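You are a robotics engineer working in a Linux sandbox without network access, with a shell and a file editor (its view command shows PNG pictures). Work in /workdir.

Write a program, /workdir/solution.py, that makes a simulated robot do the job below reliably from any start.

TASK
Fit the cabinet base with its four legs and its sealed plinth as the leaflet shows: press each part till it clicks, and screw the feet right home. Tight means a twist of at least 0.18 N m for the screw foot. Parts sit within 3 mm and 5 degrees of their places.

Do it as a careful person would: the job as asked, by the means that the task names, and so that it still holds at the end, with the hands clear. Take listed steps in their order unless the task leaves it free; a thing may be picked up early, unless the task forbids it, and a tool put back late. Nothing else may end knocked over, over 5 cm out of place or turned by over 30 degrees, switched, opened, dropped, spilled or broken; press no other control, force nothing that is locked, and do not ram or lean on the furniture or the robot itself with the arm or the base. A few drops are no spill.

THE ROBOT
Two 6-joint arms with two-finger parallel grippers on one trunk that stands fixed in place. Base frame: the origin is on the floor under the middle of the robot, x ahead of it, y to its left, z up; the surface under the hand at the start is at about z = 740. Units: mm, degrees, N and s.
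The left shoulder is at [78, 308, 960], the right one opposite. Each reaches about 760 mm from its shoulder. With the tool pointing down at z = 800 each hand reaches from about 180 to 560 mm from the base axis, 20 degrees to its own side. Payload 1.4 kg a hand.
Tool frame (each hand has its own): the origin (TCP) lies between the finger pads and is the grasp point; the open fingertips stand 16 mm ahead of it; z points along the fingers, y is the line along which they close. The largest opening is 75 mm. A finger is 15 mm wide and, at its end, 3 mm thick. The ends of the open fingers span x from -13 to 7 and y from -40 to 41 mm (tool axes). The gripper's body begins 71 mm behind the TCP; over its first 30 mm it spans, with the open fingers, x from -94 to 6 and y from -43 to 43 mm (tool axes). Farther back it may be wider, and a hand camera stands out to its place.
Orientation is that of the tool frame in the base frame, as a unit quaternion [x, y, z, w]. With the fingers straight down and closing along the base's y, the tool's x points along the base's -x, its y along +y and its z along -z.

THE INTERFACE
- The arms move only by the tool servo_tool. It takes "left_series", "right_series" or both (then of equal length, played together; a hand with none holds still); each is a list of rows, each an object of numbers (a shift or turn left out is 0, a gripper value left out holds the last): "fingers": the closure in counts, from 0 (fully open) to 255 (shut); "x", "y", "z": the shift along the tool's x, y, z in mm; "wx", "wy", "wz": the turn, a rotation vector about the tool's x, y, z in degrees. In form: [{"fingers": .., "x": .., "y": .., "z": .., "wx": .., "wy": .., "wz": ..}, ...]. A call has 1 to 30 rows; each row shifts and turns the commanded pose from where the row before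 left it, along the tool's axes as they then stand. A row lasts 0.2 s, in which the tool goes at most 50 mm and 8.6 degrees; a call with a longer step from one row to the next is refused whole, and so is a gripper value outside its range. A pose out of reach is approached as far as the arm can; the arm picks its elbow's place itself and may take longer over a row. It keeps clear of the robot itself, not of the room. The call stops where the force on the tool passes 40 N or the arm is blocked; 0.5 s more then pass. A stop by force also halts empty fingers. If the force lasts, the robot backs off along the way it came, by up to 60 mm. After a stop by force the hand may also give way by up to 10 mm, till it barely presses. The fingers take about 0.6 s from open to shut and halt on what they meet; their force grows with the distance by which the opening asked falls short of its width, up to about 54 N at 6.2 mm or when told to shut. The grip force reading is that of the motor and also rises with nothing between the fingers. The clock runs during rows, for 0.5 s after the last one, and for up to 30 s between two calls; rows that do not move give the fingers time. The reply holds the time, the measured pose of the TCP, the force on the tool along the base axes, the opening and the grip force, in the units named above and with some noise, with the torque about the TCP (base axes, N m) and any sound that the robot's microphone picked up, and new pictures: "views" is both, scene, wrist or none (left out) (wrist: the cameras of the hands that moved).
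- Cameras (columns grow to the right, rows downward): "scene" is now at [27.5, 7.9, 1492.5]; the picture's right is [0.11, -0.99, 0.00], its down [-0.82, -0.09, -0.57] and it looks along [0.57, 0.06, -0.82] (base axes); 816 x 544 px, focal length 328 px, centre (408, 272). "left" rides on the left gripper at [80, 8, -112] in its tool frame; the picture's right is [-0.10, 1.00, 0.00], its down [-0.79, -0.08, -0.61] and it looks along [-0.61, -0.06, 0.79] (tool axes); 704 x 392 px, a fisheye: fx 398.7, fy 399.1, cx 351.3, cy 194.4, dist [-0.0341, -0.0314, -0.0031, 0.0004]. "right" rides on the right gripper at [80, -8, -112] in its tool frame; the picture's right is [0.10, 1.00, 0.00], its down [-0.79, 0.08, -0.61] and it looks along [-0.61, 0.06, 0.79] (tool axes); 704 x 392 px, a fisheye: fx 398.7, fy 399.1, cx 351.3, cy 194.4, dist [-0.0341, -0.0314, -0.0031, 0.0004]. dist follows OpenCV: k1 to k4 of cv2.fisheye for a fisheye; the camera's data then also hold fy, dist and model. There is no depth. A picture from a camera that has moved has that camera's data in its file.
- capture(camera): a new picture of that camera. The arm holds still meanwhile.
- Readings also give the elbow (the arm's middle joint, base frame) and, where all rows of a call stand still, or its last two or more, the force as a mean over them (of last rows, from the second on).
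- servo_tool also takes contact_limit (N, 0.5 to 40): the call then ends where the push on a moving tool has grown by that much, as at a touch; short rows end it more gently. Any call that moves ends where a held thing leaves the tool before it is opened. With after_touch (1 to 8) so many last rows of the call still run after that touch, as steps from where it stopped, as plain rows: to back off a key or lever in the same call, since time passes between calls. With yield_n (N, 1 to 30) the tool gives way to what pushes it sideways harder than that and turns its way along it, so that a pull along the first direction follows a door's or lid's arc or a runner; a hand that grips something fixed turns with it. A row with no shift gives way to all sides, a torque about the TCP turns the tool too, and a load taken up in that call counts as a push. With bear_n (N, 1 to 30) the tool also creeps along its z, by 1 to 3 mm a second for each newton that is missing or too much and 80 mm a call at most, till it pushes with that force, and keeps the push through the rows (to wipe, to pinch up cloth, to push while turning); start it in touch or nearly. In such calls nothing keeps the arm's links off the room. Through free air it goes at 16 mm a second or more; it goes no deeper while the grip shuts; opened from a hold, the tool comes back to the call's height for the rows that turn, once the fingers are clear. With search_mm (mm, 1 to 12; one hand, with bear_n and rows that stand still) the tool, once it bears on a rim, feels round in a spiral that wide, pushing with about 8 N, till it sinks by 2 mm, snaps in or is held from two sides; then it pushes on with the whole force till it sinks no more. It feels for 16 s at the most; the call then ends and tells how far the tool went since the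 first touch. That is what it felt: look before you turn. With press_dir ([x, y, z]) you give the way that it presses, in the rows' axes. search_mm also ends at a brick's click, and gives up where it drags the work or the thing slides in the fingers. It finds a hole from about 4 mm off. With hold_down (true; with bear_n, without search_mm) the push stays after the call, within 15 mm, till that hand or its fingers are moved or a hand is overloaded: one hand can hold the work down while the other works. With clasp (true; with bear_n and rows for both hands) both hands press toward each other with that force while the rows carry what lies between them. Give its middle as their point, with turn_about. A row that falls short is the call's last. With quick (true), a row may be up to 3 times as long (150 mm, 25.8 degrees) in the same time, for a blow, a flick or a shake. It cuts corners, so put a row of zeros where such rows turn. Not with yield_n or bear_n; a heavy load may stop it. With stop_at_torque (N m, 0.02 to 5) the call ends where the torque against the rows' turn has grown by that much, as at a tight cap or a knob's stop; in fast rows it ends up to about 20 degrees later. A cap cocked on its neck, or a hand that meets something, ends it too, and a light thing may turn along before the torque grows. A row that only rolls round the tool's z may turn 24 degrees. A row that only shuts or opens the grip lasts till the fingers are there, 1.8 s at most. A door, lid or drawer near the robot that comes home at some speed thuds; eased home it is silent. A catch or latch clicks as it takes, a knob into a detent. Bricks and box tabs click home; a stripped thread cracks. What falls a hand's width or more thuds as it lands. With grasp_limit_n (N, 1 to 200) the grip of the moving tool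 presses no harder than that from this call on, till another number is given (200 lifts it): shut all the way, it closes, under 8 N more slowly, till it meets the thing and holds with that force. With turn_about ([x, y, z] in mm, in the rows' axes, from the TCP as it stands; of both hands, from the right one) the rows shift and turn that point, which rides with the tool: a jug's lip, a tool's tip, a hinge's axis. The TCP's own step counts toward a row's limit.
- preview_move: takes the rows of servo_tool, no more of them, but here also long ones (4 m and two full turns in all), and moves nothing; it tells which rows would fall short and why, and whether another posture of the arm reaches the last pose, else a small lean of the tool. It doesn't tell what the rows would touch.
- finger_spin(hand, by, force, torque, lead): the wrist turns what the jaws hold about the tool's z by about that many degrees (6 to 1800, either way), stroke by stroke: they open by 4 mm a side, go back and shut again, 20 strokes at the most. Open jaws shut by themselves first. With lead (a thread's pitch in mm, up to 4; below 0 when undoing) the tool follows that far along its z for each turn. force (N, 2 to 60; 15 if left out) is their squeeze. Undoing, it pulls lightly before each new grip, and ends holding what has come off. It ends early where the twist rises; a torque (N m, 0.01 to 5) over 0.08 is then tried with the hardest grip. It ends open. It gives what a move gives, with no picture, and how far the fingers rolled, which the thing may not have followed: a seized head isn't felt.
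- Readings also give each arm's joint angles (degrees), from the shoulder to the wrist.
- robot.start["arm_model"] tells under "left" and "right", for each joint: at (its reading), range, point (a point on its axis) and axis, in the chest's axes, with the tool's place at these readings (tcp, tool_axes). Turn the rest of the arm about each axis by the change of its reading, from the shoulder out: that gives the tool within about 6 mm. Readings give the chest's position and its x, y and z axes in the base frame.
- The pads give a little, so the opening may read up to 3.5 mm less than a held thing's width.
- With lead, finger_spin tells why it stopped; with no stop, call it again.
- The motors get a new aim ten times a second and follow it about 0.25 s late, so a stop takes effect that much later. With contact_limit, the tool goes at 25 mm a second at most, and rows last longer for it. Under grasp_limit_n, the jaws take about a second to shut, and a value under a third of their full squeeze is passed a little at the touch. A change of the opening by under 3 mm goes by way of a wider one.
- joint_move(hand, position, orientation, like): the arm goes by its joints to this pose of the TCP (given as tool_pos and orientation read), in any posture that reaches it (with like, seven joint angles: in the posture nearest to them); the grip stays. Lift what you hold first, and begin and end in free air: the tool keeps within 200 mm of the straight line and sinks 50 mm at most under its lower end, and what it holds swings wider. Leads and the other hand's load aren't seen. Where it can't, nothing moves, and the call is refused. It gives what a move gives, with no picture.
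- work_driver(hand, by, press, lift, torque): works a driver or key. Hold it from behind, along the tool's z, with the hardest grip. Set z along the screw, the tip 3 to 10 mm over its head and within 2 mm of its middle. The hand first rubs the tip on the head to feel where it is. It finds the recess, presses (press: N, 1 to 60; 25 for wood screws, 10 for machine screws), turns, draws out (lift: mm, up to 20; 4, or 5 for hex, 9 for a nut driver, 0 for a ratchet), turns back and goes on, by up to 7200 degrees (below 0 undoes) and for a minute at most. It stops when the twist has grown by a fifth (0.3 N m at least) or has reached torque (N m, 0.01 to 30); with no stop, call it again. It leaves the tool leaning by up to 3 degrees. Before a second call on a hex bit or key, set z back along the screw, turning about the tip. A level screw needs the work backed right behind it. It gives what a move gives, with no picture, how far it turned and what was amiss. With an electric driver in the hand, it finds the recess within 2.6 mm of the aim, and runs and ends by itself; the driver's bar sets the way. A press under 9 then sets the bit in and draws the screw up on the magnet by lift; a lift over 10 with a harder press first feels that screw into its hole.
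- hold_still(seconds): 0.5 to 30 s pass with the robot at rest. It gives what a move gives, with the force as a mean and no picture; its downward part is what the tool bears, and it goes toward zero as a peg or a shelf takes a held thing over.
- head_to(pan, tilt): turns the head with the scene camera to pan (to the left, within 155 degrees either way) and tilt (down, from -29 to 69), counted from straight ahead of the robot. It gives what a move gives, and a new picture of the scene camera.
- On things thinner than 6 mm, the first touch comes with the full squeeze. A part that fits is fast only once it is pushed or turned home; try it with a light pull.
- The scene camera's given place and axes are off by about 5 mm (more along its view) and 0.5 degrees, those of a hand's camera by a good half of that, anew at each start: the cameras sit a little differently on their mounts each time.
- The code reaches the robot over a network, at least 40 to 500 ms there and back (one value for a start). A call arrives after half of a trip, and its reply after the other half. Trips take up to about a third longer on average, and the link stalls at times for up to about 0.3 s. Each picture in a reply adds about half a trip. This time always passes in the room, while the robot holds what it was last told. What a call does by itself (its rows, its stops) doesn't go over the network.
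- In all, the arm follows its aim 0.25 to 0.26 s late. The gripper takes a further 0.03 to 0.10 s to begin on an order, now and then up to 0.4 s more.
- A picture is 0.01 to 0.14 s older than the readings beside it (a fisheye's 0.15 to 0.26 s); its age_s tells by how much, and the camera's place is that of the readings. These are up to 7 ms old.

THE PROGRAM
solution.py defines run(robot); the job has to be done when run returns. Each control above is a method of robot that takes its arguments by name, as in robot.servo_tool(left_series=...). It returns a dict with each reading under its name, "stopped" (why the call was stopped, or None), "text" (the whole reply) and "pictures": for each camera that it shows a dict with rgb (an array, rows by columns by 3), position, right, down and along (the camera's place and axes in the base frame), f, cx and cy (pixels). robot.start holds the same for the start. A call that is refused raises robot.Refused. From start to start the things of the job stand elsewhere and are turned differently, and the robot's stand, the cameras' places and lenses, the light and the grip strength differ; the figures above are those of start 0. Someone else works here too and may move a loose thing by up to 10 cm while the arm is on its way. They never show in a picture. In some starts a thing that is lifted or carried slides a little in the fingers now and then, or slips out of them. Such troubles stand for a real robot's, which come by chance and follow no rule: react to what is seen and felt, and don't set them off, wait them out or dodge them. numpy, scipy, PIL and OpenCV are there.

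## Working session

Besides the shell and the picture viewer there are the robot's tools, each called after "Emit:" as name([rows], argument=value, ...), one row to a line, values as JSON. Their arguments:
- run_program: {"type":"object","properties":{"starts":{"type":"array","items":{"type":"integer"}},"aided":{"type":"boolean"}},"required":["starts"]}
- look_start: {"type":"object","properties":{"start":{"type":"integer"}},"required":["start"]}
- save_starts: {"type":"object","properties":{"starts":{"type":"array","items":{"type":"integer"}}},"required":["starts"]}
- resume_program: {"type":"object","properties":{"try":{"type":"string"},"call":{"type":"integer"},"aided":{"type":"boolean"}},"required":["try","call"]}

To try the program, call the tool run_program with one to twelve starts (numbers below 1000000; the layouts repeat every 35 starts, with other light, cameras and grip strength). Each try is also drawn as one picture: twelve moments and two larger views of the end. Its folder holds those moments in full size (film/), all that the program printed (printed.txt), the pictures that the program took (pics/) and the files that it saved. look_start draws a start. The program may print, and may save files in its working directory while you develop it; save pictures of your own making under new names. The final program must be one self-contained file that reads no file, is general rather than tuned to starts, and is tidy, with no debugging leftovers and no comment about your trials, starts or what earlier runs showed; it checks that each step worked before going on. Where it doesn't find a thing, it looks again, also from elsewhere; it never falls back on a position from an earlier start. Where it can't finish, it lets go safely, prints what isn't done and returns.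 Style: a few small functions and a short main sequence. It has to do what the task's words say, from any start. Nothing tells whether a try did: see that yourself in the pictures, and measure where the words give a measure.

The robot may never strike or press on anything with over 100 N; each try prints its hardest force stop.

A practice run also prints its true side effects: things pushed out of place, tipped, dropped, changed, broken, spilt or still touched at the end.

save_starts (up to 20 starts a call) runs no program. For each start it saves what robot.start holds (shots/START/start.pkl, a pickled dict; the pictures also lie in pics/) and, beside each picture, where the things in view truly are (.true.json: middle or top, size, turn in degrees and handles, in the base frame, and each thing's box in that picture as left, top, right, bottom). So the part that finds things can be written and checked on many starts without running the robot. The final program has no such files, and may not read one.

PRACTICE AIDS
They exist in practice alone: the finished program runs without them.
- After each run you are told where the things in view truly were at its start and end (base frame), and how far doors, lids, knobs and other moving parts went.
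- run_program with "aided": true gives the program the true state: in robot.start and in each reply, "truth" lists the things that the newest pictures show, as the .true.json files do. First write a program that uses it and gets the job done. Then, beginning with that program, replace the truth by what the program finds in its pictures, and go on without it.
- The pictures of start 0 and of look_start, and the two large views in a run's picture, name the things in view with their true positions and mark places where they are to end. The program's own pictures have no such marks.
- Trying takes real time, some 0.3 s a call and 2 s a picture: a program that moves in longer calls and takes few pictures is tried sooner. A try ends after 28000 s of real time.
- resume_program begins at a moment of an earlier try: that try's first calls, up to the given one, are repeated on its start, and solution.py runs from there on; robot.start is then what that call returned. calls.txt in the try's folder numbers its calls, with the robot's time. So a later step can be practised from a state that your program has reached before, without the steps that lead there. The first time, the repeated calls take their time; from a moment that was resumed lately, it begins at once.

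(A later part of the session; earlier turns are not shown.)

View /tmp/m.png

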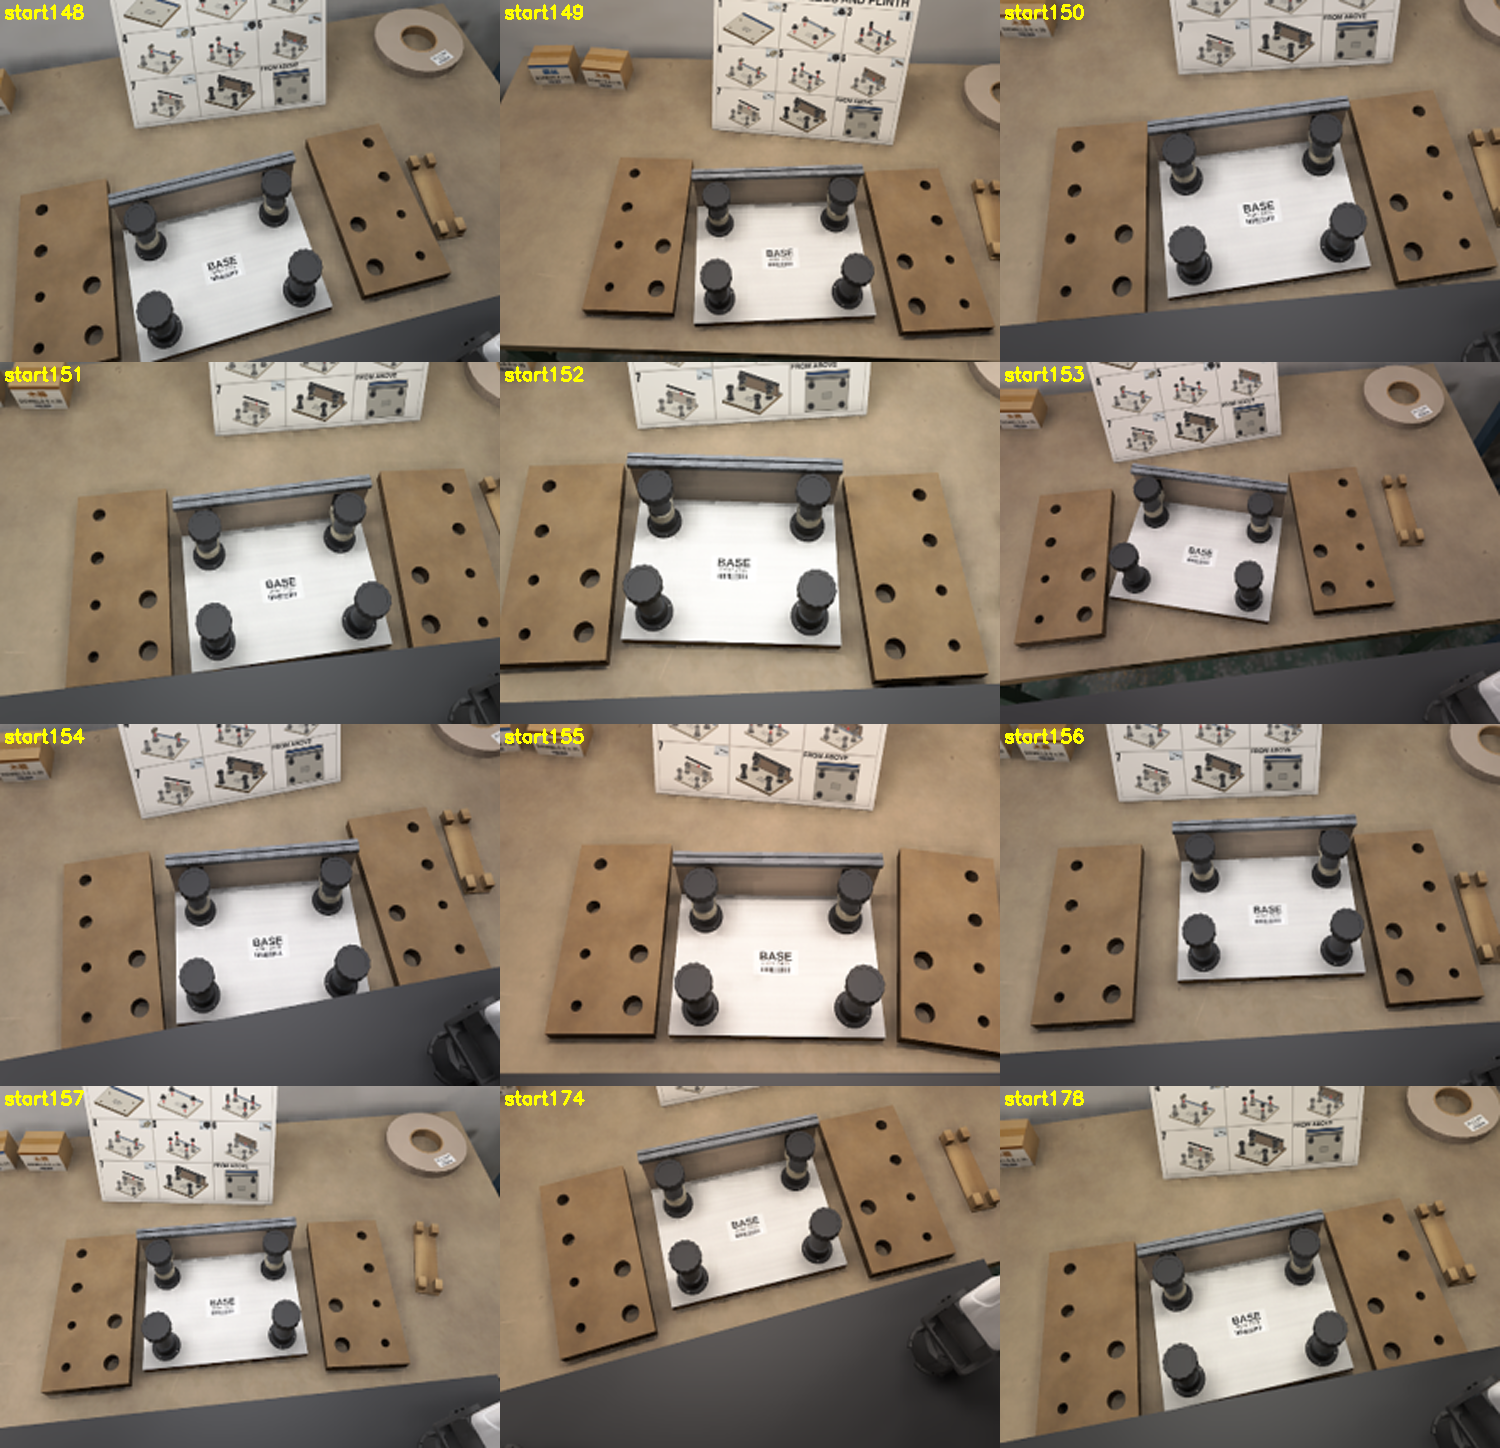

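```bash
cd /workdir; cmp solution.py runs/042_start157/solution.py && echo "same as tested"; grep -n -i -E "DBG|open\(|pickle|imread|imwrite|truth|traceback|start [0-9]|trial" solution.py; grep -n -E "print\(|^import|^from" solution.py
```

```text
same as tested
7:from contextlib import suppress
8:from copy import copy
9:from dataclasses import dataclass
10:from functools import cache, lru_cache
11:from itertools import permutations, product
13:import cv2
14:import numpy as np
15:from numpy.linalg import inv, norm, solve
16:from scipy.spatial import KDTree
17:from scipy.spatial.transform import Rotation
2198:            print("Setback:", setback)
2204:    print(f"Not done: {left}" if left else "The legs and the plinth are fitted.")
```

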